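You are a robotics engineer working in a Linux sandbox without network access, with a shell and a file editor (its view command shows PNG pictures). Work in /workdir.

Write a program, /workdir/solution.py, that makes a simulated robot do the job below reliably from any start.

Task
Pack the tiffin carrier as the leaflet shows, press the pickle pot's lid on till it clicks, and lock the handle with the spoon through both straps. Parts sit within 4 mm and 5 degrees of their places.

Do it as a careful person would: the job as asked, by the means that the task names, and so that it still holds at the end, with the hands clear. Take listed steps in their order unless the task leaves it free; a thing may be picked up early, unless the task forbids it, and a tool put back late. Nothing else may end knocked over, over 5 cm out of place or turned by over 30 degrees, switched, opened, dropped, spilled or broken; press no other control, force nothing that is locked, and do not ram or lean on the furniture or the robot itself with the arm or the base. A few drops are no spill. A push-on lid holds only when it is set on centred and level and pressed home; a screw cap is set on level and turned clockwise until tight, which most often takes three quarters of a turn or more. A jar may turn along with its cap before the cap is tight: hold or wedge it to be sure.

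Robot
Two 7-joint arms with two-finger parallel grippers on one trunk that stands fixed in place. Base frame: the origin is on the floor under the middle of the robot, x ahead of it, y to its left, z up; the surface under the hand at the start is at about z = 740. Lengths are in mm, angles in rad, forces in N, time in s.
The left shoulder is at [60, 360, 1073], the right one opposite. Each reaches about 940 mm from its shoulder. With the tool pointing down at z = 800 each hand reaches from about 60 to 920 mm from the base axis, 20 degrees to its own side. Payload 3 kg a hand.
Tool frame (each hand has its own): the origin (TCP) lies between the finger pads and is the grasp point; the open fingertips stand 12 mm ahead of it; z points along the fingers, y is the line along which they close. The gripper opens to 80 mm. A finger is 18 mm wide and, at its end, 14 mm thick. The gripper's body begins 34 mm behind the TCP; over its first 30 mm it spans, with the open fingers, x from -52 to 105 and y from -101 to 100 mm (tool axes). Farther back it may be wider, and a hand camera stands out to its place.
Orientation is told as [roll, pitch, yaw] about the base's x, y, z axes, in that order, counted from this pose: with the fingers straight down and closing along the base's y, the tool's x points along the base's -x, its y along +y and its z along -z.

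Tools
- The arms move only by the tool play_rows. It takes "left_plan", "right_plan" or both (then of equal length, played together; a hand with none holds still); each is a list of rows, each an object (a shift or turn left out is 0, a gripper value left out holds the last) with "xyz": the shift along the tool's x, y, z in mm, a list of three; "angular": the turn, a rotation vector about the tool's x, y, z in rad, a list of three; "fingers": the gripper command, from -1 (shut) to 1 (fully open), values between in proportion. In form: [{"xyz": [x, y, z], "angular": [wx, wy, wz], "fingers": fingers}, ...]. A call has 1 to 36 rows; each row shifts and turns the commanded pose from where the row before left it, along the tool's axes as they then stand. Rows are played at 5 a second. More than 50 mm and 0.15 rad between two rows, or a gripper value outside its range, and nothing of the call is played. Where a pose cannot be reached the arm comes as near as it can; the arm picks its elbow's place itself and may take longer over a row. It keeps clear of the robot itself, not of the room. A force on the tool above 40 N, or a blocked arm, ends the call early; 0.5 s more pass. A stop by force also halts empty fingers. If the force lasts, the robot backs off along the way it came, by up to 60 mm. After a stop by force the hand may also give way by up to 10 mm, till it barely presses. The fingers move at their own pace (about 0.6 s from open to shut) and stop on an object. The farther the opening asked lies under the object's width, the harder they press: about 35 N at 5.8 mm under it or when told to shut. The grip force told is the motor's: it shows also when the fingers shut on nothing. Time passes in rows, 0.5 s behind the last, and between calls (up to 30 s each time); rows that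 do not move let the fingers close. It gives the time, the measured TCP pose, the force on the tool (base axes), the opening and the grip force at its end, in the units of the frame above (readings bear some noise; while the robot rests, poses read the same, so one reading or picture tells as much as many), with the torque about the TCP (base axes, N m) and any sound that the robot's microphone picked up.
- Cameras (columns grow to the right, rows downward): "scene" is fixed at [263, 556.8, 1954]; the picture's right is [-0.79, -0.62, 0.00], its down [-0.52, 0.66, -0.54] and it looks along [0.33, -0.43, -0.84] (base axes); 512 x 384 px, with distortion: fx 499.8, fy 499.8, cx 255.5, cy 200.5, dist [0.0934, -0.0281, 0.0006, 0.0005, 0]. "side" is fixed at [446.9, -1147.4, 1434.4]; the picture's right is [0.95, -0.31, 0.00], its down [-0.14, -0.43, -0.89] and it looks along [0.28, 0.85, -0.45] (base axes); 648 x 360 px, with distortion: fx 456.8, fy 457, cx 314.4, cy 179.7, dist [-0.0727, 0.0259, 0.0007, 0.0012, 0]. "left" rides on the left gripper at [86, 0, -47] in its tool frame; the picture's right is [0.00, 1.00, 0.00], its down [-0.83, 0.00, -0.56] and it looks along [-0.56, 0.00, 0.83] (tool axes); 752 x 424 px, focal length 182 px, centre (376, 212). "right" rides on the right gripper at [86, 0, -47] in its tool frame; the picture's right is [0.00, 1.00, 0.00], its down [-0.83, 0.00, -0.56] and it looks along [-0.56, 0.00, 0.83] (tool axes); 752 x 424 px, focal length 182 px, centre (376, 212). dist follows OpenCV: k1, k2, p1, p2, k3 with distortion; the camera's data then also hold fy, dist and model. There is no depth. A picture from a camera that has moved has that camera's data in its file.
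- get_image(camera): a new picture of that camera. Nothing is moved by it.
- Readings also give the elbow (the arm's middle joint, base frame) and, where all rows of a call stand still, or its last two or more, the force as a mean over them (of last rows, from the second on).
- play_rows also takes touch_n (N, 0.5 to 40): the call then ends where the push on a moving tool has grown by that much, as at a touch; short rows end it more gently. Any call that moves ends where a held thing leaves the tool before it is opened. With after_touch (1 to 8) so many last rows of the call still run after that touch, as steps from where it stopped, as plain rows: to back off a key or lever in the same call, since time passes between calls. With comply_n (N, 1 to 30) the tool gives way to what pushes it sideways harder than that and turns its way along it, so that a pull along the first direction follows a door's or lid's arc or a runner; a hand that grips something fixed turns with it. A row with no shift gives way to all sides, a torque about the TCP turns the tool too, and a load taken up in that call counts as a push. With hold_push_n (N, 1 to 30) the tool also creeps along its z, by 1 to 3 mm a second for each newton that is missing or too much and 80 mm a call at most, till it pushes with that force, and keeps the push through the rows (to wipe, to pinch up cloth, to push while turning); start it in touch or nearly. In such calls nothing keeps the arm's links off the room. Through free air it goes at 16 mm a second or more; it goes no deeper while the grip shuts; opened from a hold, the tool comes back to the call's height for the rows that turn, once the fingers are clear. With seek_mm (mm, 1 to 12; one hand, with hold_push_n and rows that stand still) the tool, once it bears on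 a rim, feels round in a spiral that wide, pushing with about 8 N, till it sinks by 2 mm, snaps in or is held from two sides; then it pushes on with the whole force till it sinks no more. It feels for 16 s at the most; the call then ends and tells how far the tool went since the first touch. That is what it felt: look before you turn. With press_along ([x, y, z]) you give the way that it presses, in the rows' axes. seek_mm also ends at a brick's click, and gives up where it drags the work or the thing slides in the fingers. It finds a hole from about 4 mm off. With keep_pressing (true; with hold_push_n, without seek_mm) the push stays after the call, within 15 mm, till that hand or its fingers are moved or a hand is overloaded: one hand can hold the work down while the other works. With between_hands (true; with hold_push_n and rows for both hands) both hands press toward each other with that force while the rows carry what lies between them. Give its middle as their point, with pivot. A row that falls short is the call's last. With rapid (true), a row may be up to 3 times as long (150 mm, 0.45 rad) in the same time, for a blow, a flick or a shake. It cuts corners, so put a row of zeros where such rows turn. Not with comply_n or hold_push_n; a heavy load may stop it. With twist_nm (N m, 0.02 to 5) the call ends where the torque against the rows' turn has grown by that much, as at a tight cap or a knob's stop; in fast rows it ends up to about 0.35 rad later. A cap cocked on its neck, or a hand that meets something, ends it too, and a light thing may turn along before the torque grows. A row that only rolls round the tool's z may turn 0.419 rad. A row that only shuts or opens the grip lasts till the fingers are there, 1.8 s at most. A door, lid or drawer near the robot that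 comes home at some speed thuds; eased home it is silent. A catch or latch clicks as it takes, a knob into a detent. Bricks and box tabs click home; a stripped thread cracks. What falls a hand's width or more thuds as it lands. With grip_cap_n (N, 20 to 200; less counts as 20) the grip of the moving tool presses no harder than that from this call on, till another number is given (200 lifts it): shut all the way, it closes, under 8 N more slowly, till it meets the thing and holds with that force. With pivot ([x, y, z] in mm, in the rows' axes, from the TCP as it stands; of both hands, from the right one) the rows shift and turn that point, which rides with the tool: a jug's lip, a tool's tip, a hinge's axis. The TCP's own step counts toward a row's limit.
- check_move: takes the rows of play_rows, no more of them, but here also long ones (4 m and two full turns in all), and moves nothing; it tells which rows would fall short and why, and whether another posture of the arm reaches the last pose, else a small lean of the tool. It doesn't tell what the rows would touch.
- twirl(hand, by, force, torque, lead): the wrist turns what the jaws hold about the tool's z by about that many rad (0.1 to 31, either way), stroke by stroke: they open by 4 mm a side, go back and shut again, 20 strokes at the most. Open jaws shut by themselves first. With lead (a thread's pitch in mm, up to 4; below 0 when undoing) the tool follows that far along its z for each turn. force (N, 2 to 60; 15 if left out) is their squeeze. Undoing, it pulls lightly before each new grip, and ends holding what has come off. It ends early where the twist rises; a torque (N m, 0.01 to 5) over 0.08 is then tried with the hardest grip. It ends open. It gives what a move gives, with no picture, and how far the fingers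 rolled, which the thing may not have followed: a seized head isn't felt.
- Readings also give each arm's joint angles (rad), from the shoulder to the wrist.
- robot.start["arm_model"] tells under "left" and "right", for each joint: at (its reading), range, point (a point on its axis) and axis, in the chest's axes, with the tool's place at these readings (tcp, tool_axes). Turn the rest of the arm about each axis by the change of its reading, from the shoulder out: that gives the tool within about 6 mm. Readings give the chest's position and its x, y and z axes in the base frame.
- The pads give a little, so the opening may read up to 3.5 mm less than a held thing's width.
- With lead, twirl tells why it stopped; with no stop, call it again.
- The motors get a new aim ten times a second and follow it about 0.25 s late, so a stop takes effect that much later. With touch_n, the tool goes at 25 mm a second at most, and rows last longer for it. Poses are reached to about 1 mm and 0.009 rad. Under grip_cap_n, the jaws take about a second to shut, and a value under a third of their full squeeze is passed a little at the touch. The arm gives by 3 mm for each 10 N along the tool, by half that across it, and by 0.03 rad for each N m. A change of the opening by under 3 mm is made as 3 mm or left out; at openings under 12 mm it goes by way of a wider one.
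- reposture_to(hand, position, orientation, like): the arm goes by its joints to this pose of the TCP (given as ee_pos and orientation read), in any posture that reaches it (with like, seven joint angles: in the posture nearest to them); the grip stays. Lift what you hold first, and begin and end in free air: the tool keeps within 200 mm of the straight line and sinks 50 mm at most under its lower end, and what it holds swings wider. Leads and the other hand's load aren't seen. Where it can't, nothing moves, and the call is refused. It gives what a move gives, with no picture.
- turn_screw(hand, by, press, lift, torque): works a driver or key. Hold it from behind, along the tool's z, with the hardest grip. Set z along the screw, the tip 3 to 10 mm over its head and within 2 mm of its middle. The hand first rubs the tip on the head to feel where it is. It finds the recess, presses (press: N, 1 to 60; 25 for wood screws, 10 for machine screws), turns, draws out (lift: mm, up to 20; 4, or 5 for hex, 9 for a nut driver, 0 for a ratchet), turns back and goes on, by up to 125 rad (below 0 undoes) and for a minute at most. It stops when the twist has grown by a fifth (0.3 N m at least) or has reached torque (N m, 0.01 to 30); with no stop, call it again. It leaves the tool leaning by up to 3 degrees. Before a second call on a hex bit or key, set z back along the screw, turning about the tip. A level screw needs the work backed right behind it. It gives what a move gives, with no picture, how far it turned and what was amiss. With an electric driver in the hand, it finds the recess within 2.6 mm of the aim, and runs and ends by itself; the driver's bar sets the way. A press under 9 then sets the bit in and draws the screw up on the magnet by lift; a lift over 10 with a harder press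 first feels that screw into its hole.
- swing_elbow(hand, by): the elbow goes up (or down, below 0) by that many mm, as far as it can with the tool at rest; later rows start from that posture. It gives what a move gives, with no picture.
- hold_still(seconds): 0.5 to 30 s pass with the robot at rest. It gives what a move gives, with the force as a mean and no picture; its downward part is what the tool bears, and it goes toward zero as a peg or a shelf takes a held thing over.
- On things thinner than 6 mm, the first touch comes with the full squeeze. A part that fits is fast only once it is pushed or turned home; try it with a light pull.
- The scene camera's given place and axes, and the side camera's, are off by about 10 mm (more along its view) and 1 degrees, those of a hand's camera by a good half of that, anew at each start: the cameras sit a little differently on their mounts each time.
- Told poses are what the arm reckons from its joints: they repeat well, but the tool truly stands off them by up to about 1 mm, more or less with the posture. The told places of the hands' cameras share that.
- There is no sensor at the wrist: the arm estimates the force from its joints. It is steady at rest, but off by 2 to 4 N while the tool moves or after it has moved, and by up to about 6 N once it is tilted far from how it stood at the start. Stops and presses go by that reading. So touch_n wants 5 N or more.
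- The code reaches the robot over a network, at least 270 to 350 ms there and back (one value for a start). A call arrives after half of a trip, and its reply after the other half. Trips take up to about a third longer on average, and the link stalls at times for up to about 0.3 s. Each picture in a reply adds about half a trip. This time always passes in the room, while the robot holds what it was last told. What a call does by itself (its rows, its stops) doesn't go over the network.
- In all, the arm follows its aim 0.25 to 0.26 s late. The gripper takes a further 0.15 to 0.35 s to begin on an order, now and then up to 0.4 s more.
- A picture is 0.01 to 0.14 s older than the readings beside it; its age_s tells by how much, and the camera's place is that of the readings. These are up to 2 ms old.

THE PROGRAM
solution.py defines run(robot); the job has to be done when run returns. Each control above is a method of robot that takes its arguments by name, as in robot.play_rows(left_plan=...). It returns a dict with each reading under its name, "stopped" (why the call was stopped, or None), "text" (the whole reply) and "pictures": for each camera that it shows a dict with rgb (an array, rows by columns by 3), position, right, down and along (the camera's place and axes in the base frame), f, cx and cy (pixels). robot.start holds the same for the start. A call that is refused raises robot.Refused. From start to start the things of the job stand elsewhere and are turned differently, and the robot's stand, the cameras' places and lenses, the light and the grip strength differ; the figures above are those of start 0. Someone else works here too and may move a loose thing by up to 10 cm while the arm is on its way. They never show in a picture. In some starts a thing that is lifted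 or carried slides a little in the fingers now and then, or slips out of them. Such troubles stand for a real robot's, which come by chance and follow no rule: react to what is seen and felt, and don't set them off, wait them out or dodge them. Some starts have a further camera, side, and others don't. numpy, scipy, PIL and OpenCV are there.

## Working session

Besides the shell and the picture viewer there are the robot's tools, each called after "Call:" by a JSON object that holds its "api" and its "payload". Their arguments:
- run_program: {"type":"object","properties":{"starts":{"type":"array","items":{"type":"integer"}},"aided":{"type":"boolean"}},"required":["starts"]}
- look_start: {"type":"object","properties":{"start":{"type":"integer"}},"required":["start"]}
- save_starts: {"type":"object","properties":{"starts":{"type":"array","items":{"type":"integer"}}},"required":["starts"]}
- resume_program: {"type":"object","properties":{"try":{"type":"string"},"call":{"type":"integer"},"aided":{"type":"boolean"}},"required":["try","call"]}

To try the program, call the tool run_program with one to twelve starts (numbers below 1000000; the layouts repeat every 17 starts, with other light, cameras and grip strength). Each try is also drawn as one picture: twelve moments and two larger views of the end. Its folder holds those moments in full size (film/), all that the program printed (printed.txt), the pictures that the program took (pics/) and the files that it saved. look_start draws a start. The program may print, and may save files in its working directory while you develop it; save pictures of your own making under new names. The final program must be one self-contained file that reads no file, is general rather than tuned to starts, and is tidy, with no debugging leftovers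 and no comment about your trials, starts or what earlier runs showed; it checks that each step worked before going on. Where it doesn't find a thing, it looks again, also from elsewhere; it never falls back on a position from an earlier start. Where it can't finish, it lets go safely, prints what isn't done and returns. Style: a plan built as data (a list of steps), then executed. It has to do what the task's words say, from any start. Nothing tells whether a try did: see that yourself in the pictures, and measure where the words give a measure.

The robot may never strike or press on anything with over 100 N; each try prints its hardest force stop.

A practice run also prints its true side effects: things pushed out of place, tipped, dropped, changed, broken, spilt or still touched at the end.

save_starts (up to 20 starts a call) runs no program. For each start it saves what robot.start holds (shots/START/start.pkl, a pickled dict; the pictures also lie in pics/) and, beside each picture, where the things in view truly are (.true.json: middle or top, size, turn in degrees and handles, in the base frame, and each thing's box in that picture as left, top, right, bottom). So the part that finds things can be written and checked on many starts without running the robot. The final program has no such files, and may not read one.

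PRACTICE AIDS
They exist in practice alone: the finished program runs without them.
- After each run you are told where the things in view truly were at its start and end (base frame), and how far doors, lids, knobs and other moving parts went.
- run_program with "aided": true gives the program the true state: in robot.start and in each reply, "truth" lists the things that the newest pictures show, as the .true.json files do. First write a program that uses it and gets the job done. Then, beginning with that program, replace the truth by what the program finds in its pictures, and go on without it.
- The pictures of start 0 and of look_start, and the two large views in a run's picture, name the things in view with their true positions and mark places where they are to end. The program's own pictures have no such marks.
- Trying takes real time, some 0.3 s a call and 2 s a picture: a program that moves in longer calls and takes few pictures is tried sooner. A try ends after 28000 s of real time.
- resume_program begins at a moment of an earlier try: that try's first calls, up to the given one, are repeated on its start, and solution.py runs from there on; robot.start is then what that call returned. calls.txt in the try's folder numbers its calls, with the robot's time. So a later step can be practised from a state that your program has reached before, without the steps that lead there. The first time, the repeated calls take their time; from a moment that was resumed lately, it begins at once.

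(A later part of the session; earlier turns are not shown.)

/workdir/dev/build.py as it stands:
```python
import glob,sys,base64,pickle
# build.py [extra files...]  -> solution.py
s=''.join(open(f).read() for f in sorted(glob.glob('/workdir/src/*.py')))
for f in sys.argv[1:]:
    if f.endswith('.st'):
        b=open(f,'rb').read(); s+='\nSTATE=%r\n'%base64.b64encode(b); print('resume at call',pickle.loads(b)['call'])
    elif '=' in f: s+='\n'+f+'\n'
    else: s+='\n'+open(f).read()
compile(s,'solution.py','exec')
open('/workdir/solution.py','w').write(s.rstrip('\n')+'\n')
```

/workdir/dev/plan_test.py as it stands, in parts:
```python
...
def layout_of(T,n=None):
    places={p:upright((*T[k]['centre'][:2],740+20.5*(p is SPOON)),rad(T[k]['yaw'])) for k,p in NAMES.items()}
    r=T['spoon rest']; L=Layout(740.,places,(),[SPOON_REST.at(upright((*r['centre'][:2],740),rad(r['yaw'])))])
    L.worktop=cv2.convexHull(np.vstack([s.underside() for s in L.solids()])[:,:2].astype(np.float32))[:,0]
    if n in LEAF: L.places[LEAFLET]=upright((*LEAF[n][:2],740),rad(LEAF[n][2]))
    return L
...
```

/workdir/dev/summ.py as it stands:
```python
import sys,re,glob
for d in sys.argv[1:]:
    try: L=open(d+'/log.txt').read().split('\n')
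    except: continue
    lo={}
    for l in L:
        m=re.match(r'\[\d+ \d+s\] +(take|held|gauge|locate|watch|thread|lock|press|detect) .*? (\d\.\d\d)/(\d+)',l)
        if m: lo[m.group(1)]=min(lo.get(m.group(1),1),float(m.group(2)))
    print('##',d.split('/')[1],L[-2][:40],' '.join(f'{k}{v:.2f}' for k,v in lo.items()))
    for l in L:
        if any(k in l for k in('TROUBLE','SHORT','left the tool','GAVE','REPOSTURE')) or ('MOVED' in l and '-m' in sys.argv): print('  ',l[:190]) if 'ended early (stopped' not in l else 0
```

```bash
cd /workdir && sed -i "s/SPOON_REST.at(upright((\*r\['centre'\]\[:2\],740)/SPOON_REST.at(upright((*r['centre'][:2],760.5)/" dev/plan_test.py && grep -n SPOON_REST dev/plan_test.py | cut -c1-160
```

```text
13:    r=T['spoon rest']; L=Layout(740.,places,(),[SPOON_REST.at(upright((*r['centre'][:2],760.5),rad(r['yaw'])))])
```

Call:
{"api": "resume_program", "payload": {"try": "025_start21", "call": 387, "aided": true}}

```text
start 21: the program ran to its end; ended at 796 s after 119 calls; force stops 0; side effects: none; picture: runs/026_start21/film.png
truly, at the start (base frame, mm): tiffin frame middle [772.0, 64.0, 837.0], turned -90.0 degrees; chicken rice tin middle [642.0, 296.0, 766.0], turned 104.0 degrees; curry tin middle [791.0, -137.0, 766.0], turned -91.0 degrees; salad tin middle [848.0, 328.0, 766.0], turned -77.0 degrees; pickle pot middle [846.0, 468.0, 754.0], turned -64.0 degrees; tiffin lid middle [627.0, -119.0, 754.0], turned -166.0 degrees; tiffin handle middle [659.0, -332.0, 765.0], turned -72.0 degrees; tiffin spoon middle [585.0, 98.0, 759.0], turned -76.0 degrees; pickle pot lid middle [743.0, 465.0, 746.0], turned 8.0 degrees; spoon rest middle [585.0, 98.0, 749.0], turned -76.0 degrees
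truly, at the end (base frame, mm): tiffin frame middle [574.0, 293.0, 837.0], turned -178.0 degrees; chicken rice tin middle [576.0, 294.0, 770.0], turned -24.0 degrees; curry tin middle [575.0, 296.0, 816.0], turned -110.0 degrees; salad tin middle [575.0, 298.0, 862.0], turned 100.0 degrees; pickle pot middle [575.0, 298.0, 860.0], turned 134.0 degrees; tiffin lid middle [602.0, 12.0, 754.0], turned -173.0 degrees; tiffin handle middle [712.0, 168.0, 765.0], turned 104.0 degrees; tiffin spoon middle [561.0, 291.0, 915.0], turned -178.0 degrees; pickle pot lid middle [575.0, 298.0, 872.0], turned -144.0 degrees
Trying to lock the handle with the spoon: the frame is not where it was.
Trying to lock the handle with the spoon: a move ended early (fell short).
done
```

```bash
cd /workdir && cut -c1-230 runs/026_start21/log.txt | head -70
```

```text
[387 0s] ===== 10 lock the handle with the spoon
[387 0s] TAKE spoon right lean 10.0 cost 35.4 to [677.5 143.7 917. ] y-91.5 t0.0
[388 625s]    MOVED tiffin frame [676.0, 155.0, 837.0] [574.0, 293.0, 837.0] yaw -90.0 -178.0 tilt 0
[388 625s]    MOVED chicken rice tin [676.0, 154.0, 770.0] [576.0, 294.0, 770.0] yaw 63.0 -24.0 tilt 0
[388 625s]    MOVED curry tin [677.0, 155.0, 816.0] [575.0, 296.0, 816.0] yaw -21.0 -110.0 tilt 0
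[388 625s]    MOVED salad tin [677.0, 155.0, 862.0] [575.0, 298.0, 862.0] yaw -167.0 100.0 tilt 0
[388 625s]    MOVED pickle pot [679.0, 155.0, 860.0] [575.0, 298.0, 860.0] yaw -134.0 134.0 tilt 0
[388 625s]    MOVED tiffin lid [677.0, 155.0, 896.0] [612.0, -14.0, 754.0] yaw -178.0 -167.0 tilt 0
[388 625s]    MOVED tiffin handle [676.0, 154.0, 935.0] [712.0, 168.0, 765.0] yaw 89.0 104.0 tilt 0
[388 625s]    MOVED pickle pot lid [679.0, 155.0, 872.0] [575.0, 298.0, 872.0] yaw -52.0 -144.0 tilt 0
[390 628s]    take spoon d [-0.5  1.6 -0.8] [ 0.   0.  -0.5] 0.94/148 [ 778.6 -119.6  743.7] y-69.8 t0.0 TRUE [778, -121, 742] z738 y-70 t1
[392 630s]    take spoon d [-0.1 -0.1 -0.4] [ 0.  0. -0.] 0.93/291 [ 778.5 -119.5  744.1] y-69.8 t0.0 TRUE [778, -121, 742] z738 y-70 t1
[394 633s]    take spoon d [0.9 0.1 0.9] [ 0.  0. -0.] 0.88/423 [ 778.9 -120.3  745.4] y-69.8 t0.0 TRUE [778, -121, 742] z738 y-70 t1
[400 642s]    gauge outline d [-1.1  2.2  0.7] [0. 0. 1.] 0.16/37 [680.1 156.7 740.7] y-90.5 t0.0 TRUE [574, 293, 837] z740 y-178 t0
[400 642s] TROUBLE the frame is not where it was
[405 651s]    STOP stopped in row 8 (right hand): the force on the tool changed by as muc [385.1, 269.5, 921.9] [805.3, -194.4, 756.3]
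[406 652s]    MOVED tiffin spoon [778.0, -122.0, 743.0] [779.0, -121.0, 742.0] yaw -70.0 -70.0 tilt 1
[409 655s]    locate spoon d [1.7 0.1 0.6] [ 0.  -0.8  0.5] 1.00/157 [ 779.6 -121.8  745.1] y-69.4 t0.8 TRUE [779, -121, 742] z738 y-70 t1
[413 658s]    locate spoon d [1.3 0.  0.6] [ 0.2 -0.8  0.5] 1.00/471 [ 779.4 -121.5  745.1] y-69.4 t0.8 TRUE [779, -121, 742] z738 y-70 t1
[414 659s]    LIMIT left [-0.188, -0.414, 0.534, 2.894, 0.363, 0.639, 0.127]
[414 659s]    SHORT left want [ 420.  450. 1080.] y-180.0 t180.0 is [385.1 269.5 921.9] y-173.4 t179.6 spare 364.1268910894696 (np.float64(-0.24505710865020913), np.float64(2.322057108650209)) [-0.188, -0.414, 0.534, 2.894, 0.363,
[414 659s] TROUBLE a move ended early (fell short)
[424 678s]  detect frame [573.6 294.1 738.9] y-178.1 t0.0 0.51/393 TRUE [574, 293, 837] z740 y-178 t0
[424 678s] TAKE spoon right lean 10.0 cost 35.8 to [561.6 293.7 917. ] y-178.1 t0.0
[428 693s]    take spoon d [-1.3  0.2 -0.7] [ 0.   0.  -0.1] 0.92/144 [ 779.1 -120.3  743.8] y-69.4 t0.0 TRUE [779, -121, 742] z738 y-70 t1
[430 695s]    take spoon d [ 0.5 -0.   0.9] [ 0.  0. -0.] 0.90/289 [ 779.2 -120.7  745.4] y-69.5 t0.0 TRUE [779, -121, 742] z738 y-70 t1
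[432 698s]    take spoon d [0.2 0.1 1.2] [ 0.  0. -0.] 0.89/426 [ 779.4 -120.9  745.7] y-69.5 t0.0 TRUE [779, -121, 742] z738 y-70 t1
[437 712s]    MOVED tiffin lid [612.0, -14.0, 754.0] [602.0, 12.0, 754.0] yaw -167.0 -173.0 tilt 0
[437 712s]    MOVED spoon rest [586.0, 98.0, 749.0] [580.0, 125.0, 749.0] yaw -76.0 -76.0 tilt 0
[438 712s]    gauge outline d [-1.   0.4 -0.1] [0.  0.  0.1] 0.57/130 [574.6 293.8 739.9] y-178.0 t0.0 TRUE [574, 293, 837] z740 y-178 t0
[446 724s]    watch top d [ 0.7  0.1 -1.2] [0.  0.  0.1] 0.95/376 [573.9 293.6 738.8] y-177.8 t0.0 
[447 724s]    watch spoon d [ 1.6 -0.  -3.7] [ 1.4 -0.8 -0.6] 0.79/372 [393.8 286.7 914.9] y-178.9 t1.6 
[454 733s]    watch top d [ 0.1  0.1 -0.1] [0.  0.  0.3] 0.95/380 [573.9 293.5 738.8] y-177.6 t0.0 
[455 733s]    watch spoon d [ 0.2 -0.3 -0.1] [1.  0.1 0.2] 0.81/382 [393.7 287.2 916.8] y-177.9 t1.1 
[462 741s]    watch top d [-0.   0.  -0.1] [ 0.   0.  -0.3] 0.96/381 [573.9 293.5 738.6] y-177.8 t0.0 
[463 741s]    watch spoon d [-0.3  0.3 -0.2] [ 0.8 -0.   0. ] 0.82/385 [394.4 285.2 917.4] y-177.5 t0.5 
[470 749s]    watch top d [-0.  -0.2  0.3] [0. 0. 0.] 0.95/375 [573.9 293.7 738.9] y-177.8 t0.0 
[471 749s]    watch spoon d [-0.3 -0.7  0.5] [ 0.3 -0.2 -0.1] 0.82/386 [393.6 287.6 916.3] y-177.6 t0.5 
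[471 749s]    straps top d [0. 0. 0.] [0. 0. 0.] 0.93/128 [573.8 293.7 738.9] y-177.8 t0.0 
[474 752s]    straps top d [ 0.1 -0.   0. ] [0. 0. 0.] 0.92/129 [573.8 293.7 738.9] y-177.8 t0.0 
[477 755s]    straps top d [0.1 0.  0. ] [0. 0. 0.] 0.90/125 [573.8 293.7 738.9] y-177.8 t0.0 
[480 758s]    straps top d [0.1 0.  0. ] [0. 0. 0.] 0.89/126 [573.8 293.7 738.9] y-177.8 t0.0 
[483 761s]    straps top d [0.1 0.  0. ] [0. 0. 0.] 0.86/122 [573.8 293.7 738.9] y-177.8 t0.0 
[486 766s]    straps top d [0. 0. 0.] [0. 0. 0.] 0.90/126 [573.9 293.7 738.9] y-177.8 t0.0 
[489 770s]    straps top d [0. 0. 0.] [0. 0. 0.] 0.86/123 [573.9 293.7 738.9] y-177.8 t0.0 
[492 773s]    straps top d [-0. -0.  0.] [0. 0. 0.] 0.97/131 [573.9 293.7 738.9] y-177.8 t0.0 
[495 776s]    straps top d [ 0. -0.  0.] [0. 0. 0.] 0.97/132 [573.9 293.7 738.9] y-177.8 t0.0 
[498 779s]    straps top d [0.1 0.  0. ] [0. 0. 0.] 0.80/116 [573.8 293.7 738.9] y-177.8 t0.0 
[502 784s]    lock spoon d [0.5 0.3 0.8] [-0. -0. -0.] 0.86/134 [561.4 292.9 916.7] y-177.9 t0.0 TRUE [561, 291, 915] z912 y-178 t0
[503 785s] ===== 11 take the hands away
[506 795s] DONE
```

View /workdir/runs/026_start21/film.png

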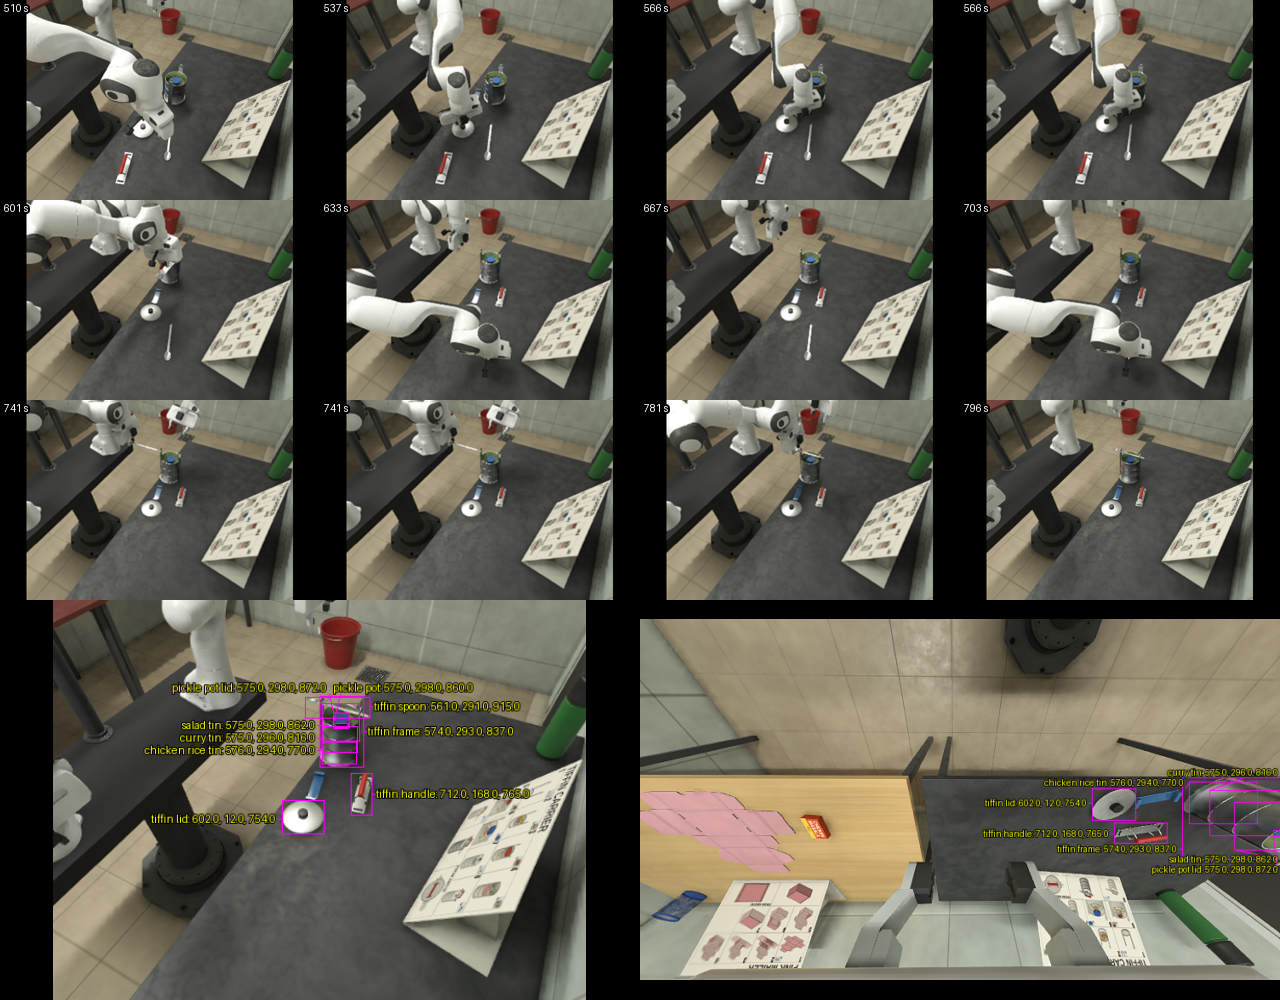

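```bash
cd /workdir && python3 dev/build.py dev/trace.py
```

```text
(no output)
```

Call:
{"api": "run_program", "payload": {"starts": [30,31,32,33,34,35,36,37,38,39,40,41], "aided": true}}

```text
start 30: the program ran to its end; ended at 713 s after 483 calls; force stops 0; side effects: none; picture: runs/027_start30/film.png
truly, at the start (base frame, mm): tiffin frame middle [764.0, -53.0, 837.0], turned -90.0 degrees; chicken rice tin middle [609.0, 244.0, 766.0], turned -124.0 degrees; curry tin middle [813.0, -251.0, 766.0], turned -47.0 degrees; salad tin middle [826.0, 257.0, 766.0], turned 142.0 degrees; pickle pot middle [557.0, 31.0, 754.0], turned -70.0 degrees; tiffin lid middle [607.0, -173.0, 754.0], turned -103.0 degrees; tiffin handle middle [653.0, -474.0, 765.0], turned 177.0 degrees; tiffin spoon middle [635.0, 37.0, 759.0], turned -99.0 degrees; pickle pot lid middle [759.0, 123.0, 746.0], turned 161.0 degrees; spoon rest middle [635.0, 37.0, 749.0], turned -99.0 degrees
truly, at the end (base frame, mm): tiffin frame middle [646.0, -305.0, 837.0], turned -110.0 degrees; chicken rice tin middle [646.0, -305.0, 770.0], turned 172.0 degrees; curry tin middle [645.0, -305.0, 816.0], turned 4.0 degrees; salad tin middle [645.0, -305.0, 862.0], turned 155.0 degrees; pickle pot middle [645.0, -306.0, 860.0], turned -79.0 degrees; tiffin lid middle [645.0, -305.0, 896.0], turned -32.0 degrees; tiffin handle middle [645.0, -305.0, 935.0], turned -109.0 degrees; tiffin spoon middle [641.0, -315.0, 915.0], turned -110.0 degrees; pickle pot lid middle [645.0, -306.0, 872.0], turned 162.0 degrees
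Trying to set the salad tin on the curry tin: a move ended early (stopped in row 5 (left hand): the held thing left the tool; the commanded pose is now the measured one).
Trying to lay the tiffin lid on the salad tin: a move ended early (stopped in row 6 (right hand): the held thing left the tool; the commanded pose is now the measured one).
done

start 31: the program ran to its end; ended at 1938 s after 889 calls; force stops 0; side effects: none; picture: runs/027_start31/film.png
truly, at the start (base frame, mm): tiffin frame middle [821.0, 43.0, 837.0], turned 77.0 degrees; chicken rice tin middle [640.0, 180.0, 766.0], turned 146.0 degrees; curry tin middle [826.0, -179.0, 766.0], turned 94.0 degrees; salad tin middle [812.0, 226.0, 766.0], turned 110.0 degrees; pickle pot middle [782.0, 368.0, 754.0], turned -38.0 degrees; tiffin lid middle [656.0, -232.0, 754.0], turned 160.0 degrees; tiffin handle middle [709.0, -449.0, 765.0], turned 90.0 degrees; tiffin spoon middle [587.0, -40.0, 759.0], turned -108.0 degrees; pickle pot lid middle [626.0, 357.0, 746.0], turned -163.0 degrees; spoon rest middle [587.0, -40.0, 749.0], turned -108.0 degrees
truly, at the end (base frame, mm): tiffin frame middle [821.0, 43.0, 837.0], turned 77.0 degrees; chicken rice tin middle [640.0, 180.0, 766.0], turned 146.0 degrees; curry tin middle [826.0, -179.0, 766.0], turned 94.0 degrees; salad tin middle [812.0, 226.0, 766.0], turned 110.0 degrees; pickle pot middle [782.0, 368.0, 754.0], turned -38.0 degrees; tiffin lid middle [656.0, -232.0, 754.0], turned 160.0 degrees; tiffin handle middle [709.0, -449.0, 765.0], turned 90.0 degrees; tiffin spoon middle [587.0, -40.0, 759.0], turned -108.0 degrees; pickle pot lid middle [626.0, 357.0, 746.0], turned -163.0 degrees
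Trying to find the parts: the salad tin is not to be seen.
Trying to find the parts: the salad tin is not to be seen.
Trying to find the parts: the salad tin is not to be seen.
Trying to find the parts: the salad tin is not to be seen.
Trying to find the parts: the salad tin is not to be seen.
Trying to find the parts: the salad tin is not to be seen.
Trying to find the parts: the salad tin is not to be seen.
Trying to find the parts: the salad tin is not to be seen.
Trying to find the parts: the salad tin is not to be seen.
Trying to find the parts: the salad tin is not to be seen.
Not done: find the parts

start 32: the program ran to its end; ended at 654 s after 415 calls; force stops 0; side effects: none; picture: runs/027_start32/film.png
truly, at the start (base frame, mm): tiffin frame middle [821.0, 177.0, 837.0], turned -79.0 degrees; chicken rice tin middle [641.0, 311.0, 766.0], turned -82.0 degrees; curry tin middle [793.0, 0.0, 766.0], turned -52.0 degrees; salad tin middle [812.0, 340.0, 766.0], turned 67.0 degrees; pickle pot middle [604.0, 440.0, 754.0], turned 58.0 degrees; tiffin lid middle [620.0, -98.0, 754.0], turned -94.0 degrees; tiffin handle middle [763.0, -252.0, 765.0], turned -110.0 degrees; tiffin spoon middle [628.0, 125.0, 759.0], turned -87.0 degrees; pickle pot lid middle [650.0, 546.0, 746.0], turned -90.0 degrees; spoon rest middle [628.0, 125.0, 749.0], turned -87.0 degrees
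truly, at the end (base frame, mm): tiffin frame middle [734.0, 194.0, 837.0], turned -111.0 degrees; chicken rice tin middle [734.0, 194.0, 770.0], turned 167.0 degrees; curry tin middle [734.0, 195.0, 816.0], turned 119.0 degrees; salad tin middle [734.0, 194.0, 862.0], turned -14.0 degrees; pickle pot middle [735.0, 194.0, 860.0], turned 77.0 degrees; tiffin lid middle [734.0, 194.0, 896.0], turned -24.0 degrees; tiffin handle middle [734.0, 194.0, 935.0], turned 69.0 degrees; tiffin spoon middle [730.0, 182.0, 915.0], turned -111.0 degrees; pickle pot lid middle [735.0, 194.0, 872.0], turned -81.0 degrees
done

start 33: the program ran to its end; ended at 862 s after 584 calls; force stops 0; side effects: none; picture: runs/027_start33/film.png
truly, at the start (base frame, mm): tiffin frame middle [725.0, 10.0, 837.0], turned -107.0 degrees; chicken rice tin middle [670.0, 251.0, 766.0], turned 92.0 degrees; curry tin middle [812.0, -325.0, 766.0], turned -49.0 degrees; salad tin middle [832.0, 256.0, 766.0], turned 94.0 degrees; pickle pot middle [581.0, 403.0, 754.0], turned -144.0 degrees; tiffin lid middle [598.0, -190.0, 754.0], turned -91.0 degrees; tiffin handle middle [621.0, -305.0, 765.0], turned -11.0 degrees; tiffin spoon middle [582.0, 4.0, 759.0], turned -92.0 degrees; pickle pot lid middle [839.0, 378.0, 746.0], turned 11.0 degrees; spoon rest middle [582.0, 4.0, 749.0], turned -92.0 degrees
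truly, at the end (base frame, mm): tiffin frame middle [683.0, 56.0, 837.0], turned -111.0 degrees; chicken rice tin middle [683.0, 56.0, 770.0], turned -13.0 degrees; curry tin middle [683.0, 56.0, 816.0], turned -32.0 degrees; salad tin middle [684.0, 57.0, 862.0], turned -26.0 degrees; pickle pot middle [683.0, 58.0, 860.0], turned 145.0 degrees; tiffin lid middle [684.0, 57.0, 896.0], turned -102.0 degrees; tiffin handle middle [683.0, 56.0, 935.0], turned 68.0 degrees; tiffin spoon middle [678.0, 45.0, 915.0], turned -110.0 degrees; pickle pot lid middle [683.0, 58.0, 872.0], turned 67.0 degrees
Trying to set the rice tin in the frame: a move ended early (stopped in row 5 (left hand): the held thing left the tool; the commanded pose is now the measured one).
Trying to set the rice tin in the frame: a move ended early (stopped in row 7 (left hand): the held thing left the tool; the commanded pose is now the measured one).
Trying to set the rice tin in the frame: the rice tin is not where it was.
Trying to set the curry tin on the rice tin: a move ended early (stopped in row 7 (right hand): the held thing left the tool; the commanded pose is now the measured one).
Trying to set the salad tin on the curry tin: the salad tin does not go in.
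Trying to lay the tiffin lid on the salad tin: a move ended early (stopped in row 5 (right hand): the held thing left the tool; the commanded pose is now the measured one).
Trying to lay the tiffin lid on the salad tin: the tiffin lid is not in the fingers.
done

start 34: the program ran to its end; ended at 696 s after 422 calls; force stops 0; side effects: none; picture: runs/027_start34/film.png
truly, at the start (base frame, mm): tiffin frame middle [831.0, -1.0, 837.0], turned -177.0 degrees; chicken rice tin middle [651.0, 153.0, 766.0], turned -88.0 degrees; curry tin middle [831.0, -208.0, 766.0], turned 103.0 degrees; salad tin middle [846.0, 207.0, 766.0], turned 78.0 degrees; pickle pot middle [746.0, 353.0, 754.0], turned 118.0 degrees; tiffin lid middle [661.0, -288.0, 754.0], turned -31.0 degrees; tiffin handle middle [830.0, -376.0, 765.0], turned 74.0 degrees; tiffin spoon middle [653.0, -28.0, 759.0], turned -75.0 degrees; pickle pot lid middle [656.0, 379.0, 746.0], turned -33.0 degrees; spoon rest middle [653.0, -28.0, 749.0], turned -75.0 degrees
truly, at the end (base frame, mm): tiffin frame middle [737.0, 45.0, 837.0], turned -110.0 degrees; chicken rice tin middle [738.0, 45.0, 770.0], turned -85.0 degrees; curry tin middle [738.0, 45.0, 816.0], turned 144.0 degrees; salad tin middle [738.0, 45.0, 862.0], turned 119.0 degrees; pickle pot middle [739.0, 46.0, 860.0], turned 48.0 degrees; tiffin lid middle [738.0, 45.0, 896.0], turned 172.0 degrees; tiffin handle middle [738.0, 44.0, 935.0], turned 70.0 degrees; tiffin spoon middle [732.0, 34.0, 915.0], turned -110.0 degrees; pickle pot lid middle [739.0, 46.0, 872.0], turned -103.0 degrees
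Trying to set the salad tin on the curry tin: the salad tin is not where it was.
Trying to lay the tiffin lid on the salad tin: a move ended early (stopped in row 5 (right hand): the held thing left the tool; the commanded pose is now the measured one).
done

start 35: the program ran to its end; ended at 619 s after 388 calls; force stops 0; side effects: none; picture: runs/027_start35/film.png
truly, at the start (base frame, mm): tiffin frame middle [814.0, 30.0, 837.0], turned 44.0 degrees; chicken rice tin middle [664.0, 269.0, 766.0], turned -92.0 degrees; curry tin middle [808.0, -133.0, 766.0], turned 179.0 degrees; salad tin middle [825.0, 257.0, 766.0], turned -179.0 degrees; pickle pot middle [683.0, 490.0, 754.0], turned -124.0 degrees; tiffin lid middle [612.0, -159.0, 754.0], turned -90.0 degrees; tiffin handle middle [720.0, -372.0, 765.0], turned -80.0 degrees; tiffin spoon middle [605.0, 94.0, 759.0], turned -110.0 degrees; pickle pot lid middle [589.0, 429.0, 746.0], turned -44.0 degrees; spoon rest middle [605.0, 94.0, 749.0], turned -110.0 degrees
truly, at the end (base frame, mm): tiffin frame middle [725.0, 87.0, 837.0], turned 70.0 degrees; chicken rice tin middle [725.0, 87.0, 770.0], turned 157.0 degrees; curry tin middle [724.0, 87.0, 816.0], turned -151.0 degrees; salad tin middle [724.0, 87.0, 862.0], turned 130.0 degrees; pickle pot middle [723.0, 89.0, 860.0], turned 155.0 degrees; tiffin lid middle [724.0, 88.0, 896.0], turned -120.0 degrees; tiffin handle middle [724.0, 87.0, 935.0], turned 71.0 degrees; tiffin spoon middle [720.0, 77.0, 915.0], turned -109.0 degrees; pickle pot lid middle [723.0, 89.0, 872.0], turned -124.0 degrees
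done

start 36: the program ran to its end; ended at 533 s after 317 calls; force stops 0; side effects: none; picture: runs/027_start36/film.png
truly, at the start (base frame, mm): tiffin frame middle [802.0, -85.0, 837.0], turned -75.0 degrees; chicken rice tin middle [676.0, 281.0, 766.0], turned -172.0 degrees; curry tin middle [804.0, -369.0, 766.0], turned -65.0 degrees; salad tin middle [737.0, 72.0, 766.0], turned 177.0 degrees; pickle pot middle [791.0, 230.0, 754.0], turned 23.0 degrees; tiffin lid middle [627.0, -173.0, 754.0], turned -108.0 degrees; tiffin handle middle [619.0, -311.0, 765.0], turned 11.0 degrees; tiffin spoon middle [596.0, 22.0, 759.0], turned -101.0 degrees; pickle pot lid middle [630.0, 420.0, 746.0], turned -74.0 degrees; spoon rest middle [596.0, 22.0, 749.0], turned -101.0 degrees
truly, at the end (base frame, mm): tiffin frame middle [756.0, -86.0, 837.0], turned 70.0 degrees; chicken rice tin middle [755.0, -86.0, 770.0], turned 89.0 degrees; curry tin middle [755.0, -86.0, 816.0], turned 6.0 degrees; salad tin middle [753.0, -84.0, 862.0], turned 164.0 degrees; pickle pot middle [753.0, -85.0, 860.0], turned 23.0 degrees; tiffin lid middle [627.0, -173.0, 754.0], turned -108.0 degrees; tiffin handle middle [619.0, -311.0, 765.0], turned 11.0 degrees; tiffin spoon middle [596.0, 22.0, 759.0], turned -101.0 degrees; pickle pot lid middle [630.0, 420.0, 746.0], turned -74.0 degrees
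Trying to set the salad tin on the curry tin: the salad tin is not where it was.
Trying to lay the pot's lid on the pot: the pot lid lies the other way up.
Trying to lay the pot's lid on the pot: the pot lid lies the other way up.
Trying to lay the pot's lid on the pot: the pot lid lies the other way up.
Trying to lay the pot's lid on the pot: the pot lid lies the other way up.
Trying to lay the pot's lid on the pot: the pot lid lies the other way up.
Trying to lay the pot's lid on the pot: the pot lid lies the other way up.
Trying to lay the pot's lid on the pot: the pot lid lies the other way up.
Trying to lay the pot's lid on the pot: the pot lid lies the other way up.
Trying to lay the pot's lid on the pot: the pot lid lies the other way up.
Trying to lay the pot's lid on the pot: the pot lid lies the other way up.
Not done: lay the pot's lid on the pot

start 37: the program ran to its end; ended at 241 s after 126 calls; force stops 0; side effects: none; picture: runs/027_start37/film.png
truly, at the start (base frame, mm): tiffin frame middle [751.0, 225.0, 837.0], turned -89.0 degrees; chicken rice tin middle [653.0, 412.0, 766.0], turned -87.0 degrees; curry tin middle [839.0, 6.0, 766.0], turned -26.0 degrees; salad tin middle [808.0, 396.0, 766.0], turned 25.0 degrees; pickle pot middle [665.0, 519.0, 754.0], turned -1.0 degrees; tiffin lid middle [614.0, -17.0, 754.0], turned -80.0 degrees; tiffin handle middle [760.0, -194.0, 765.0], turned 125.0 degrees; tiffin spoon middle [609.0, 189.0, 759.0], turned -106.0 degrees; pickle pot lid middle [750.0, 573.0, 746.0], turned -47.0 degrees; spoon rest middle [609.0, 189.0, 749.0], turned -106.0 degrees
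truly, at the end (base frame, mm): tiffin frame middle [727.0, 215.0, 837.0], turned -110.0 degrees; chicken rice tin middle [728.0, 216.0, 770.0], turned 162.0 degrees; curry tin middle [916.0, -34.0, 766.0], turned -25.0 degrees; salad tin middle [808.0, 396.0, 766.0], turned 25.0 degrees; pickle pot middle [665.0, 519.0, 754.0], turned -1.0 degrees; tiffin lid middle [614.0, -17.0, 754.0], turned -80.0 degrees; tiffin handle middle [760.0, -194.0, 765.0], turned 125.0 degrees; tiffin spoon middle [609.0, 189.0, 759.0], turned -106.0 degrees; pickle pot lid middle [750.0, 573.0, 746.0], turned -47.0 degrees
Trying to set the curry tin on the rice tin: the curry tin is not where it was.
Trying to set the curry tin on the rice tin: no arm can bring the curry tin to its place.
Trying to set the curry tin on the rice tin: no arm can bring the curry tin to its place.
Trying to set the curry tin on the rice tin: no arm can bring the curry tin to its place.
Trying to set the curry tin on the rice tin: no arm can bring the curry tin to its place.
Trying to set the curry tin on the rice tin: no arm can bring the curry tin to its place.
Trying to set the curry tin on the rice tin: no arm can bring the curry tin to its place.
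Trying to set the curry tin on the rice tin: no arm can bring the curry tin to its place.
Trying to set the curry tin on the rice tin: no arm can bring the curry tin to its place.
Trying to set the curry tin on the rice tin: no arm can bring the curry tin to its place.
Not done: set the curry tin on the rice tin

start 38: the program ran to its end; ended at 621 s after 405 calls; force stops 0; side effects: none; picture: runs/027_start38/film.png
truly, at the start (base frame, mm): tiffin frame middle [772.0, 64.0, 837.0], turned -90.0 degrees; chicken rice tin middle [642.0, 296.0, 766.0], turned 104.0 degrees; curry tin middle [791.0, -137.0, 766.0], turned -91.0 degrees; salad tin middle [848.0, 328.0, 766.0], turned -77.0 degrees; pickle pot middle [846.0, 468.0, 754.0], turned -64.0 degrees; tiffin lid middle [627.0, -119.0, 754.0], turned -166.0 degrees; tiffin handle middle [659.0, -332.0, 765.0], turned -72.0 degrees; tiffin spoon middle [585.0, 98.0, 759.0], turned -76.0 degrees; pickle pot lid middle [743.0, 465.0, 746.0], turned 8.0 degrees; spoon rest middle [585.0, 98.0, 749.0], turned -76.0 degrees
truly, at the end (base frame, mm): tiffin frame middle [676.0, 156.0, 837.0], turned -111.0 degrees; chicken rice tin middle [677.0, 155.0, 770.0], turned 32.0 degrees; curry tin middle [677.0, 155.0, 816.0], turned -31.0 degrees; salad tin middle [678.0, 156.0, 862.0], turned 162.0 degrees; pickle pot middle [678.0, 156.0, 860.0], turned -35.0 degrees; tiffin lid middle [677.0, 156.0, 896.0], turned -97.0 degrees; tiffin handle middle [677.0, 154.0, 935.0], turned 69.0 degrees; tiffin spoon middle [671.0, 144.0, 915.0], turned -110.0 degrees; pickle pot lid middle [678.0, 156.0, 872.0], turned 27.0 degrees
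done

start 39: the program ran to its end; ended at 598 s after 381 calls; force stops 0; side effects: none; picture: runs/027_start39/film.png
truly, at the start (base frame, mm): tiffin frame middle [775.0, -163.0, 837.0], turned -8.0 degrees; chicken rice tin middle [652.0, 23.0, 766.0], turned -63.0 degrees; curry tin middle [843.0, -380.0, 766.0], turned 13.0 degrees; salad tin middle [825.0, 30.0, 766.0], turned 60.0 degrees; pickle pot middle [604.0, 157.0, 754.0], turned -136.0 degrees; tiffin lid middle [670.0, -384.0, 754.0], turned -12.0 degrees; tiffin handle middle [648.0, -578.0, 765.0], turned 160.0 degrees; tiffin spoon middle [655.0, -192.0, 759.0], turned -87.0 degrees; pickle pot lid middle [685.0, 263.0, 746.0], turned 37.0 degrees; spoon rest middle [655.0, -192.0, 749.0], turned -87.0 degrees
truly, at the end (base frame, mm): tiffin frame middle [736.0, -93.0, 837.0], turned -91.0 degrees; chicken rice tin middle [736.0, -93.0, 770.0], turned -13.0 degrees; curry tin middle [736.0, -92.0, 816.0], turned 72.0 degrees; salad tin middle [737.0, -92.0, 862.0], turned 50.0 degrees; pickle pot middle [738.0, -93.0, 860.0], turned -128.0 degrees; tiffin lid middle [737.0, -92.0, 896.0], turned 38.0 degrees; tiffin handle middle [736.0, -93.0, 935.0], turned -91.0 degrees; tiffin spoon middle [735.0, -106.0, 915.0], turned -90.0 degrees; pickle pot lid middle [738.0, -93.0, 872.0], turned -13.0 degrees
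done

start 40: the program ran to its end; ended at 622 s after 394 calls; force stops 0; side effects: none; picture: runs/027_start40/film.png
truly, at the start (base frame, mm): tiffin frame middle [813.0, 85.0, 837.0], turned -96.0 degrees; chicken rice tin middle [581.0, 283.0, 766.0], turned -84.0 degrees; curry tin middle [831.0, -162.0, 766.0], turned -132.0 degrees; salad tin middle [840.0, 252.0, 766.0], turned -111.0 degrees; pickle pot middle [691.0, 276.0, 754.0], turned 40.0 degrees; tiffin lid middle [636.0, -197.0, 754.0], turned -78.0 degrees; tiffin handle middle [656.0, -354.0, 765.0], turned -78.0 degrees; tiffin spoon middle [627.0, 18.0, 759.0], turned -116.0 degrees; pickle pot lid middle [734.0, 414.0, 746.0], turned 4.0 degrees; spoon rest middle [627.0, 18.0, 749.0], turned -116.0 degrees
truly, at the end (base frame, mm): tiffin frame middle [734.0, 12.0, 837.0], turned -90.0 degrees; chicken rice tin middle [734.0, 11.0, 770.0], turned -164.0 degrees; curry tin middle [735.0, 11.0, 816.0], turned -112.0 degrees; salad tin middle [734.0, 12.0, 862.0], turned -160.0 degrees; pickle pot middle [734.0, 11.0, 860.0], turned -1.0 degrees; tiffin lid middle [734.0, 13.0, 896.0], turned -57.0 degrees; tiffin handle middle [734.0, 12.0, 935.0], turned 91.0 degrees; tiffin spoon middle [733.0, 1.0, 915.0], turned -89.0 degrees; pickle pot lid middle [734.0, 11.0, 872.0], turned -46.0 degrees
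done

start 41: the program ran to its end; ended at 686 s after 431 calls; force stops 0; side effects: none; picture: runs/027_start41/film.png
truly, at the start (base frame, mm): tiffin frame middle [730.0, 1.0, 837.0], turned -57.0 degrees; chicken rice tin middle [658.0, 214.0, 766.0], turned -37.0 degrees; curry tin middle [790.0, -207.0, 766.0], turned 178.0 degrees; salad tin middle [919.0, 189.0, 766.0], turned -147.0 degrees; pickle pot middle [846.0, 370.0, 754.0], turned 6.0 degrees; tiffin lid middle [653.0, -184.0, 754.0], turned 3.0 degrees; tiffin handle middle [639.0, -366.0, 765.0], turned 53.0 degrees; tiffin spoon middle [584.0, -2.0, 759.0], turned -79.0 degrees; pickle pot lid middle [708.0, 347.0, 746.0], turned 91.0 degrees; spoon rest middle [584.0, -2.0, 749.0], turned -79.0 degrees; leaflet middle [1010.0, -137.0, 873.0], turned -101.0 degrees
truly, at the end (base frame, mm): tiffin frame middle [706.0, 26.0, 837.0], turned -110.0 degrees; chicken rice tin middle [706.0, 27.0, 770.0], turned -140.0 degrees; curry tin middle [706.0, 26.0, 816.0], turned -133.0 degrees; salad tin middle [704.0, 25.0, 862.0], turned -95.0 degrees; pickle pot middle [706.0, 25.0, 860.0], turned -63.0 degrees; tiffin lid middle [705.0, 26.0, 896.0], turned 16.0 degrees; tiffin handle middle [705.0, 25.0, 935.0], turned 70.0 degrees; tiffin spoon middle [701.0, 14.0, 915.0], turned -110.0 degrees; pickle pot lid middle [706.0, 25.0, 872.0], turned 21.0 degrees
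Trying to set the rice tin in the frame: a move ended early (stopped in row 5 (left hand): the held thing left the tool; the commanded pose is now the measured one).
Trying to lay the tiffin lid on the salad tin: a move ended early (stopped in row 10 (right hand): the held thing left the tool; the commanded pose is now the measured one).
done
```

```bash
cd /workdir && python3 dev/summ.py runs/027_start3[0-5]* runs/027_start3[89]* runs/027_start4* | grep -v "salad tin is not to"| cut -c1-170; echo; grep detect runs/027_start31/log.txt | head -8 | cut -c1-150; echo; grep -n -A14 "===== 6" runs/027_start36/log.txt | cut -c1-170;  echo; grep -A12 "===== 3" runs/027_start37/log.txt | cut -c1-170; grep leaflet runs/027_start37/log.txt | head -2
```

```text
## 027_start30 [483 712s] DONE detect0.85 take0.05 held0.41 locate0.52 gauge0.77 press0.90 watch0.61 lock0.67
   [142 254s]    STOP stopped in row 5 (left hand): the held thing left the tool; the comman [804.6, 125.2, 815.9] [420.3, -449.7, 1078.9]
   [340 522s]    STOP stopped in row 6 (right hand): the held thing left the tool; the comma [417.6, 448.2, 1081.6] [606.7, -172.2, 889.5]
## 027_start31 [889 1938s] GAVE UP detect0.69
   [103 223s]    REPOSTURE left [0.62, -0.778, -0.749, 2.562, -0.531, 1.25, 0.22] [-0.072, -0.565, -0.157, 2.592, -0.094, 1.11, -0.166] [420.2, 449.7, 1079.8] [0.0, -0.00
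   [220 490s]    REPOSTURE left [0.597, -0.761, -0.733, 2.56, -0.508, 1.243, 0.201] [-0.075, -0.565, -0.154, 2.594, -0.096, 1.108, -0.162] [420.1, 449.6, 1079.9] [0.003, 
   [339 748s]    REPOSTURE left [0.658, -0.791, -0.775, 2.546, -0.552, 1.274, 0.236] [-0.072, -0.565, -0.157, 2.59, -0.098, 1.112, -0.166] [420.0, 450.2, 1080.3] [0.003, 
   [458 1002s]    REPOSTURE left [0.646, -0.785, -0.77, 2.552, -0.546, 1.262, 0.222] [-0.073, -0.565, -0.155, 2.592, -0.096, 1.112, -0.164] [419.8, 449.5, 1079.6] [0.004,
   [575 1268s]    REPOSTURE left [0.606, -0.759, -0.74, 2.559, -0.513, 1.241, 0.201] [-0.073, -0.567, -0.155, 2.594, -0.098, 1.108, -0.159] [419.8, 450.5, 1080.3] [0.005,
   [591 1299s]    REPOSTURE right [-1.192, -0.84, 0.815, 2.559, 0.595, 1.288, -0.759] [-0.063, -0.567, -0.168, 2.592, -0.098, 1.11, -0.164] [419.8, -450.0, 1080.0] [0.002
   [695 1526s]    REPOSTURE left [0.651, -0.78, -0.773, 2.545, -0.543, 1.265, 0.222] [-0.079, -0.567, -0.152, 2.592, -0.093, 1.11, -0.168] [420.3, 450.0, 1080.1] [0.001, 
   [814 1774s]    REPOSTURE left [0.63, -0.787, -0.763, 2.56, -0.539, 1.251, 0.213] [-0.073, -0.565, -0.157, 2.592, -0.093, 1.11, -0.166] [420.2, 449.8, 1080.0] [-0.002, 
   [889 1938s] GAVE UP
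## 027_start32 [415 654s] DONE detect0.76 take0.04 held0.48 locate0.60 gauge0.70 press0.93 watch0.79 lock0.63
   [257 419s]    SHORT left want [734.1 192.9 916.3] y-151.1 t179.8 is [733.8 193.7 896.5] y-151.2 t179.8 spare 110.01160805996642 (np.float64(0.7486886855656436), np.flo
## 027_start33 [584 862s] DONE detect0.58 take0.05 held0.54 locate0.51 gauge0.53 press0.83 watch0.64 lock0.53
   [64 141s]    STOP stopped in row 5 (left hand): the held thing left the tool; the comman [653.5, 182.9, 893.2] [419.9, -451.2, 1080.3]
   [88 175s]    STOP stopped in row 7 (left hand): the held thing left the tool; the comman [660.5, 173.6, 924.5] [419.8, -451.2, 1080.3]
   [105 199s] TROUBLE the rice tin is not where it was
   [166 290s]    STOP stopped in row 7 (right hand): the held thing left the tool; the comma [420.6, 449.1, 1079.0] [801.9, -115.9, 805.7]
   [263 424s] TROUBLE the salad tin does not go in
   [402 617s]    SHORT left want [682.1  58.5 915.3] y108.9 t179.7 is [681.8  59.  899.6] y108.9 t179.8 spare 112.48470740836171 (np.float64(-0.7898583984909766), np.floa
   [418 640s]    STOP stopped in row 5 (right hand): the held thing left the tool; the comma [422.0, 448.4, 1082.7] [691.8, -191.9, 783.0]
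   [440 673s] TROUBLE the tiffin lid is not in the fingers
## 027_start34 [422 696s] DONE detect0.66 take0.02 held0.46 locate0.54 gauge0.41 press0.87 watch0.72 lock0.64
   [135 261s] TROUBLE the salad tin is not where it was
   [268 461s]    SHORT left want [737.7  46.4 915.8] y109.4 t179.5 is [737.3  47.1 897.2] y109.4 t179.4 spare 58.948782654854995 (np.float64(-0.7967328091769816), np.floa
   [284 487s]    STOP stopped in row 5 (right hand): the held thing left the tool; the comma [420.6, 451.4, 1080.6] [706.1, -273.4, 787.2]
## 027_start35 [388 619s] DONE detect0.76 take0.05 held0.53 locate0.58 gauge0.68 press0.92 watch0.80 lock0.70
   [255 428s]    SHORT left want [723.   88.5 915.8] y108.6 t179.7 is [722.4  88.9 903. ] y108.6 t180.0 spare 89.6069570375405 (np.float64(-0.8575006816205477), np.float6
## 027_start38 [405 621s] DONE detect0.82 take0.06 held0.42 locate0.60 gauge0.71 press0.87 watch0.83 lock0.66
   [256 421s]    SHORT left want [676.8 156.2 916.2] y-150.5 t179.8 is [676.6 156.3 901.6] y-150.5 t179.8 spare 155.13886749801372 (np.float64(0.8335568239899682), np.flo
## 027_start39 [381 598s] DONE detect0.75 take0.06 held0.54 locate0.60 gauge0.69 press0.87 watch0.68 lock0.53
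   [259 427s]    SHORT right want [736.6 -94.1 916.3] y-130.5 t179.9 is [736.2 -94.2 895.7] y-130.5 t179.8 spare 77.68940676223883 (np.float64(-0.48995213606879884), np.f
## 027_start40 [394 622s] DONE detect0.72 take0.04 held0.60 locate0.58 gauge0.72 press0.91 watch0.76 lock0.68
   [257 428s]    SHORT left want [733.2  11.7 916.1] y130.7 t180.0 is [732.4  12.  895.5] y130.7 t179.8 spare 47.21751681355693 (np.float64(-0.38266269980593015), np.floa
   [392 617s]    REPOSTURE left [2.173, 0.693, -2.501, 2.569, 0.428, 1.196, -0.614] [-0.291, -0.56, 0.044, 2.595, 0.026, 1.105, -0.265] [419.7, 449.6, 1079.5] [0.0, -0.00
## 027_start41 [431 686s] DONE detect0.74 take0.03 held0.64 locate0.67 gauge0.57 press0.90 watch0.68 lock0.76
   [64 151s]    STOP stopped in row 5 (left hand): the held thing left the tool; the comman [646.5, 147.1, 893.1] [421.8, -451.1, 1079.0]
   [281 471s]    SHORT left want [705.8  25.6 916.1] y110.1 t179.8 is [705.   25.7 898.4] y110.0 t179.8 spare 78.06133241918621 (np.float64(-0.7429046806566795), np.float
   [297 497s]    STOP stopped in row 10 (right hand): the held thing left the tool; the comm [420.4, 451.7, 1079.7] [797.8, -135.5, 829.4]
   [429 681s]    REPOSTURE left [0.663, -0.803, -0.784, 2.55, -0.559, 1.279, 0.232] [-0.086, -0.567, -0.145, 2.594, -0.091, 1.11, -0.169] [419.9, 449.7, 1080.0] [0.004, -

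[26 51s]  detect leaflet [924.9  98.1 738.3] y1.3 t0.0 0.69/262 TRUE [1020, 98, 873] z740 y-89 t0
[26 51s]  detect frame [819.8  44.3 738.8] y77.8 t0.0 0.72/711 TRUE [821, 43, 837] z740 y77 t0
[26 51s]  detect rice tin [638.3 180.7 739.1] y0.0 t0.0 0.99/893 TRUE [640, 180, 766] z740 y146 t0
[26 51s]  detect curry tin [ 826.6 -177.8  741. ] y0.0 t0.0 0.99/888 TRUE [826, -179, 766] z740 y94 t0
[26 51s]  detect salad tin None TRUE [812, 226, 766] z740 y110 t0
[56 130s]  detect salad tin None TRUE [812, 226, 766] z740 y110 t0
[86 188s]  detect salad tin None TRUE [812, 226, 766] z740 y110 t0
[115 245s]  detect leaflet [924.4  97.3 738.7] y1.1 t0.0 0.73/276 TRUE [1020, 98, 873] z740 y-89 t0

121:[247 420s] ===== 6 lay the pot's lid on the pot
122-[247 420s] TAKE pot lid left lean -0.0 cost 14.0 to [666.  113.1 740. ] y-10.0 t0.0
123-[251 428s]    take pot_lid d [ 0.1 -0.9 -1.1] [0. 0. 0.] 0.97/66 [630.5 421.4 738.9] y10.0 t0.0 TRUE [630, 420, 746] z740 y-74 t0
124-[251 428s]    take pot_lid_inside d [ 0.  -0.9 -0.9] [0. 0. 0.] 0.66/92 [630.4 421.4 739.1] y10.0 t0.0 TRUE [630, 420, 746] z740 y-74 t0
125-[251 428s] TROUBLE the pot lid lies the other way up
126-[253 432s] TAKE pot lid left lean -0.0 cost 14.1 to [630.2 422.2 740. ] y10.0 t0.0
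127-[256 437s]    take pot_lid d [ 0.3 -0.7 -1.5] [0. 0. 0.] 0.99/68 [630.7 421.6 738.5] y10.0 t0.0 TRUE [630, 420, 746] z740 y-74 t0
128-[256 437s]    take pot_lid_inside d [ 0.2 -0.7 -1.2] [0. 0. 0.] 0.73/103 [630.6 421.6 738.8] y10.0 t0.0 TRUE [630, 420, 746] z740 y-74 t0
129-[258 439s]    take pot_lid d [ 0.2 -0.2 -1.3] [0. 0. 0.] 0.99/135 [630.8 421.4 738.7] y10.0 t0.0 TRUE [630, 420, 746] z740 y-74 t0
130-[258 439s]    take pot_lid_inside d [ 0.1 -0.2 -1.2] [0. 0. 0.] 0.61/172 [630.7 421.4 738.8] y10.0 t0.0 TRUE [630, 420, 746] z740 y-74 t0
131-[258 439s]      confirms 0.51/72
132-[260 443s]    take pot_lid d [-0.2  0.  -0.9] [0. 0. 0.] 0.99/202 [630.6 421.4 739.1] y10.0 t0.0 TRUE [630, 420, 746] z740 y-74 t0
133-[260 443s]    take pot_lid_inside d [-0.2  0.1 -0.9] [0. 0. 0.] 0.59/249 [630.5 421.4 739.1] y10.0 t0.0 TRUE [630, 420, 746] z740 y-74 t0
134-[260 443s] TROUBLE the pot lid lies the other way up
135-[262 447s] TAKE pot lid left lean -0.0 cost 14.0 to [666.  113.1 740. ] y-10.0 t0.0

[91 185s] ===== 3 set the curry tin on the rice tin
[91 185s] TAKE curry tin left lean -12.0 cost 9.0 to [728.4 216.  790. ] y-110.6 t0.0
[94 189s]    take tin d [-0.2  0.3 -0.5] [0. 0. 0.] 1.00/180 [839.9   6.8 739.5] y30.0 t0.0 TRUE [839, 6, 766] z740 y-26 t0
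[96 192s]    take tin d [-0.1 -0.3 -0.4] [0. 0. 0.] 0.98/327 [840.    6.5 739.6] y30.0 t0.0 TRUE [839, 6, 766] z740 y-26 t0
[97 196s]    MOVED curry tin [839.0, 6.0, 766.0] [916.0, -34.0, 766.0] yaw -26.0 -25.0 tilt 0
[98 196s]    take tin d [-0.  -0.  -0.4] [0. 0. 0.] 0.68/332 [840.    6.5 739.6] y30.0 t0.0 TRUE [916, -34, 766] z740 y-25 t0
[98 196s]      confirms 0.03/5
[98 196s] TROUBLE the curry tin is not where it was
[107 214s]  detect curry tin [917.4 -32.9 740.1] y0.0 t0.0 1.00/540 TRUE [916, -34, 766] z740 y-25 t0
[107 214s] TROUBLE no arm can bring the curry tin to its place
[109 217s] TROUBLE no arm can bring the curry tin to its place
[111 219s] TROUBLE no arm can bring the curry tin to its place
[113 222s] TROUBLE no arm can bring the curry tin to its place
[26 48s]  detect leaflet [977.5 286.2 740.4] y-11.6 t0.0 0.75/340 TRUE [1069, 267, 873] z740 y-102 t0
```

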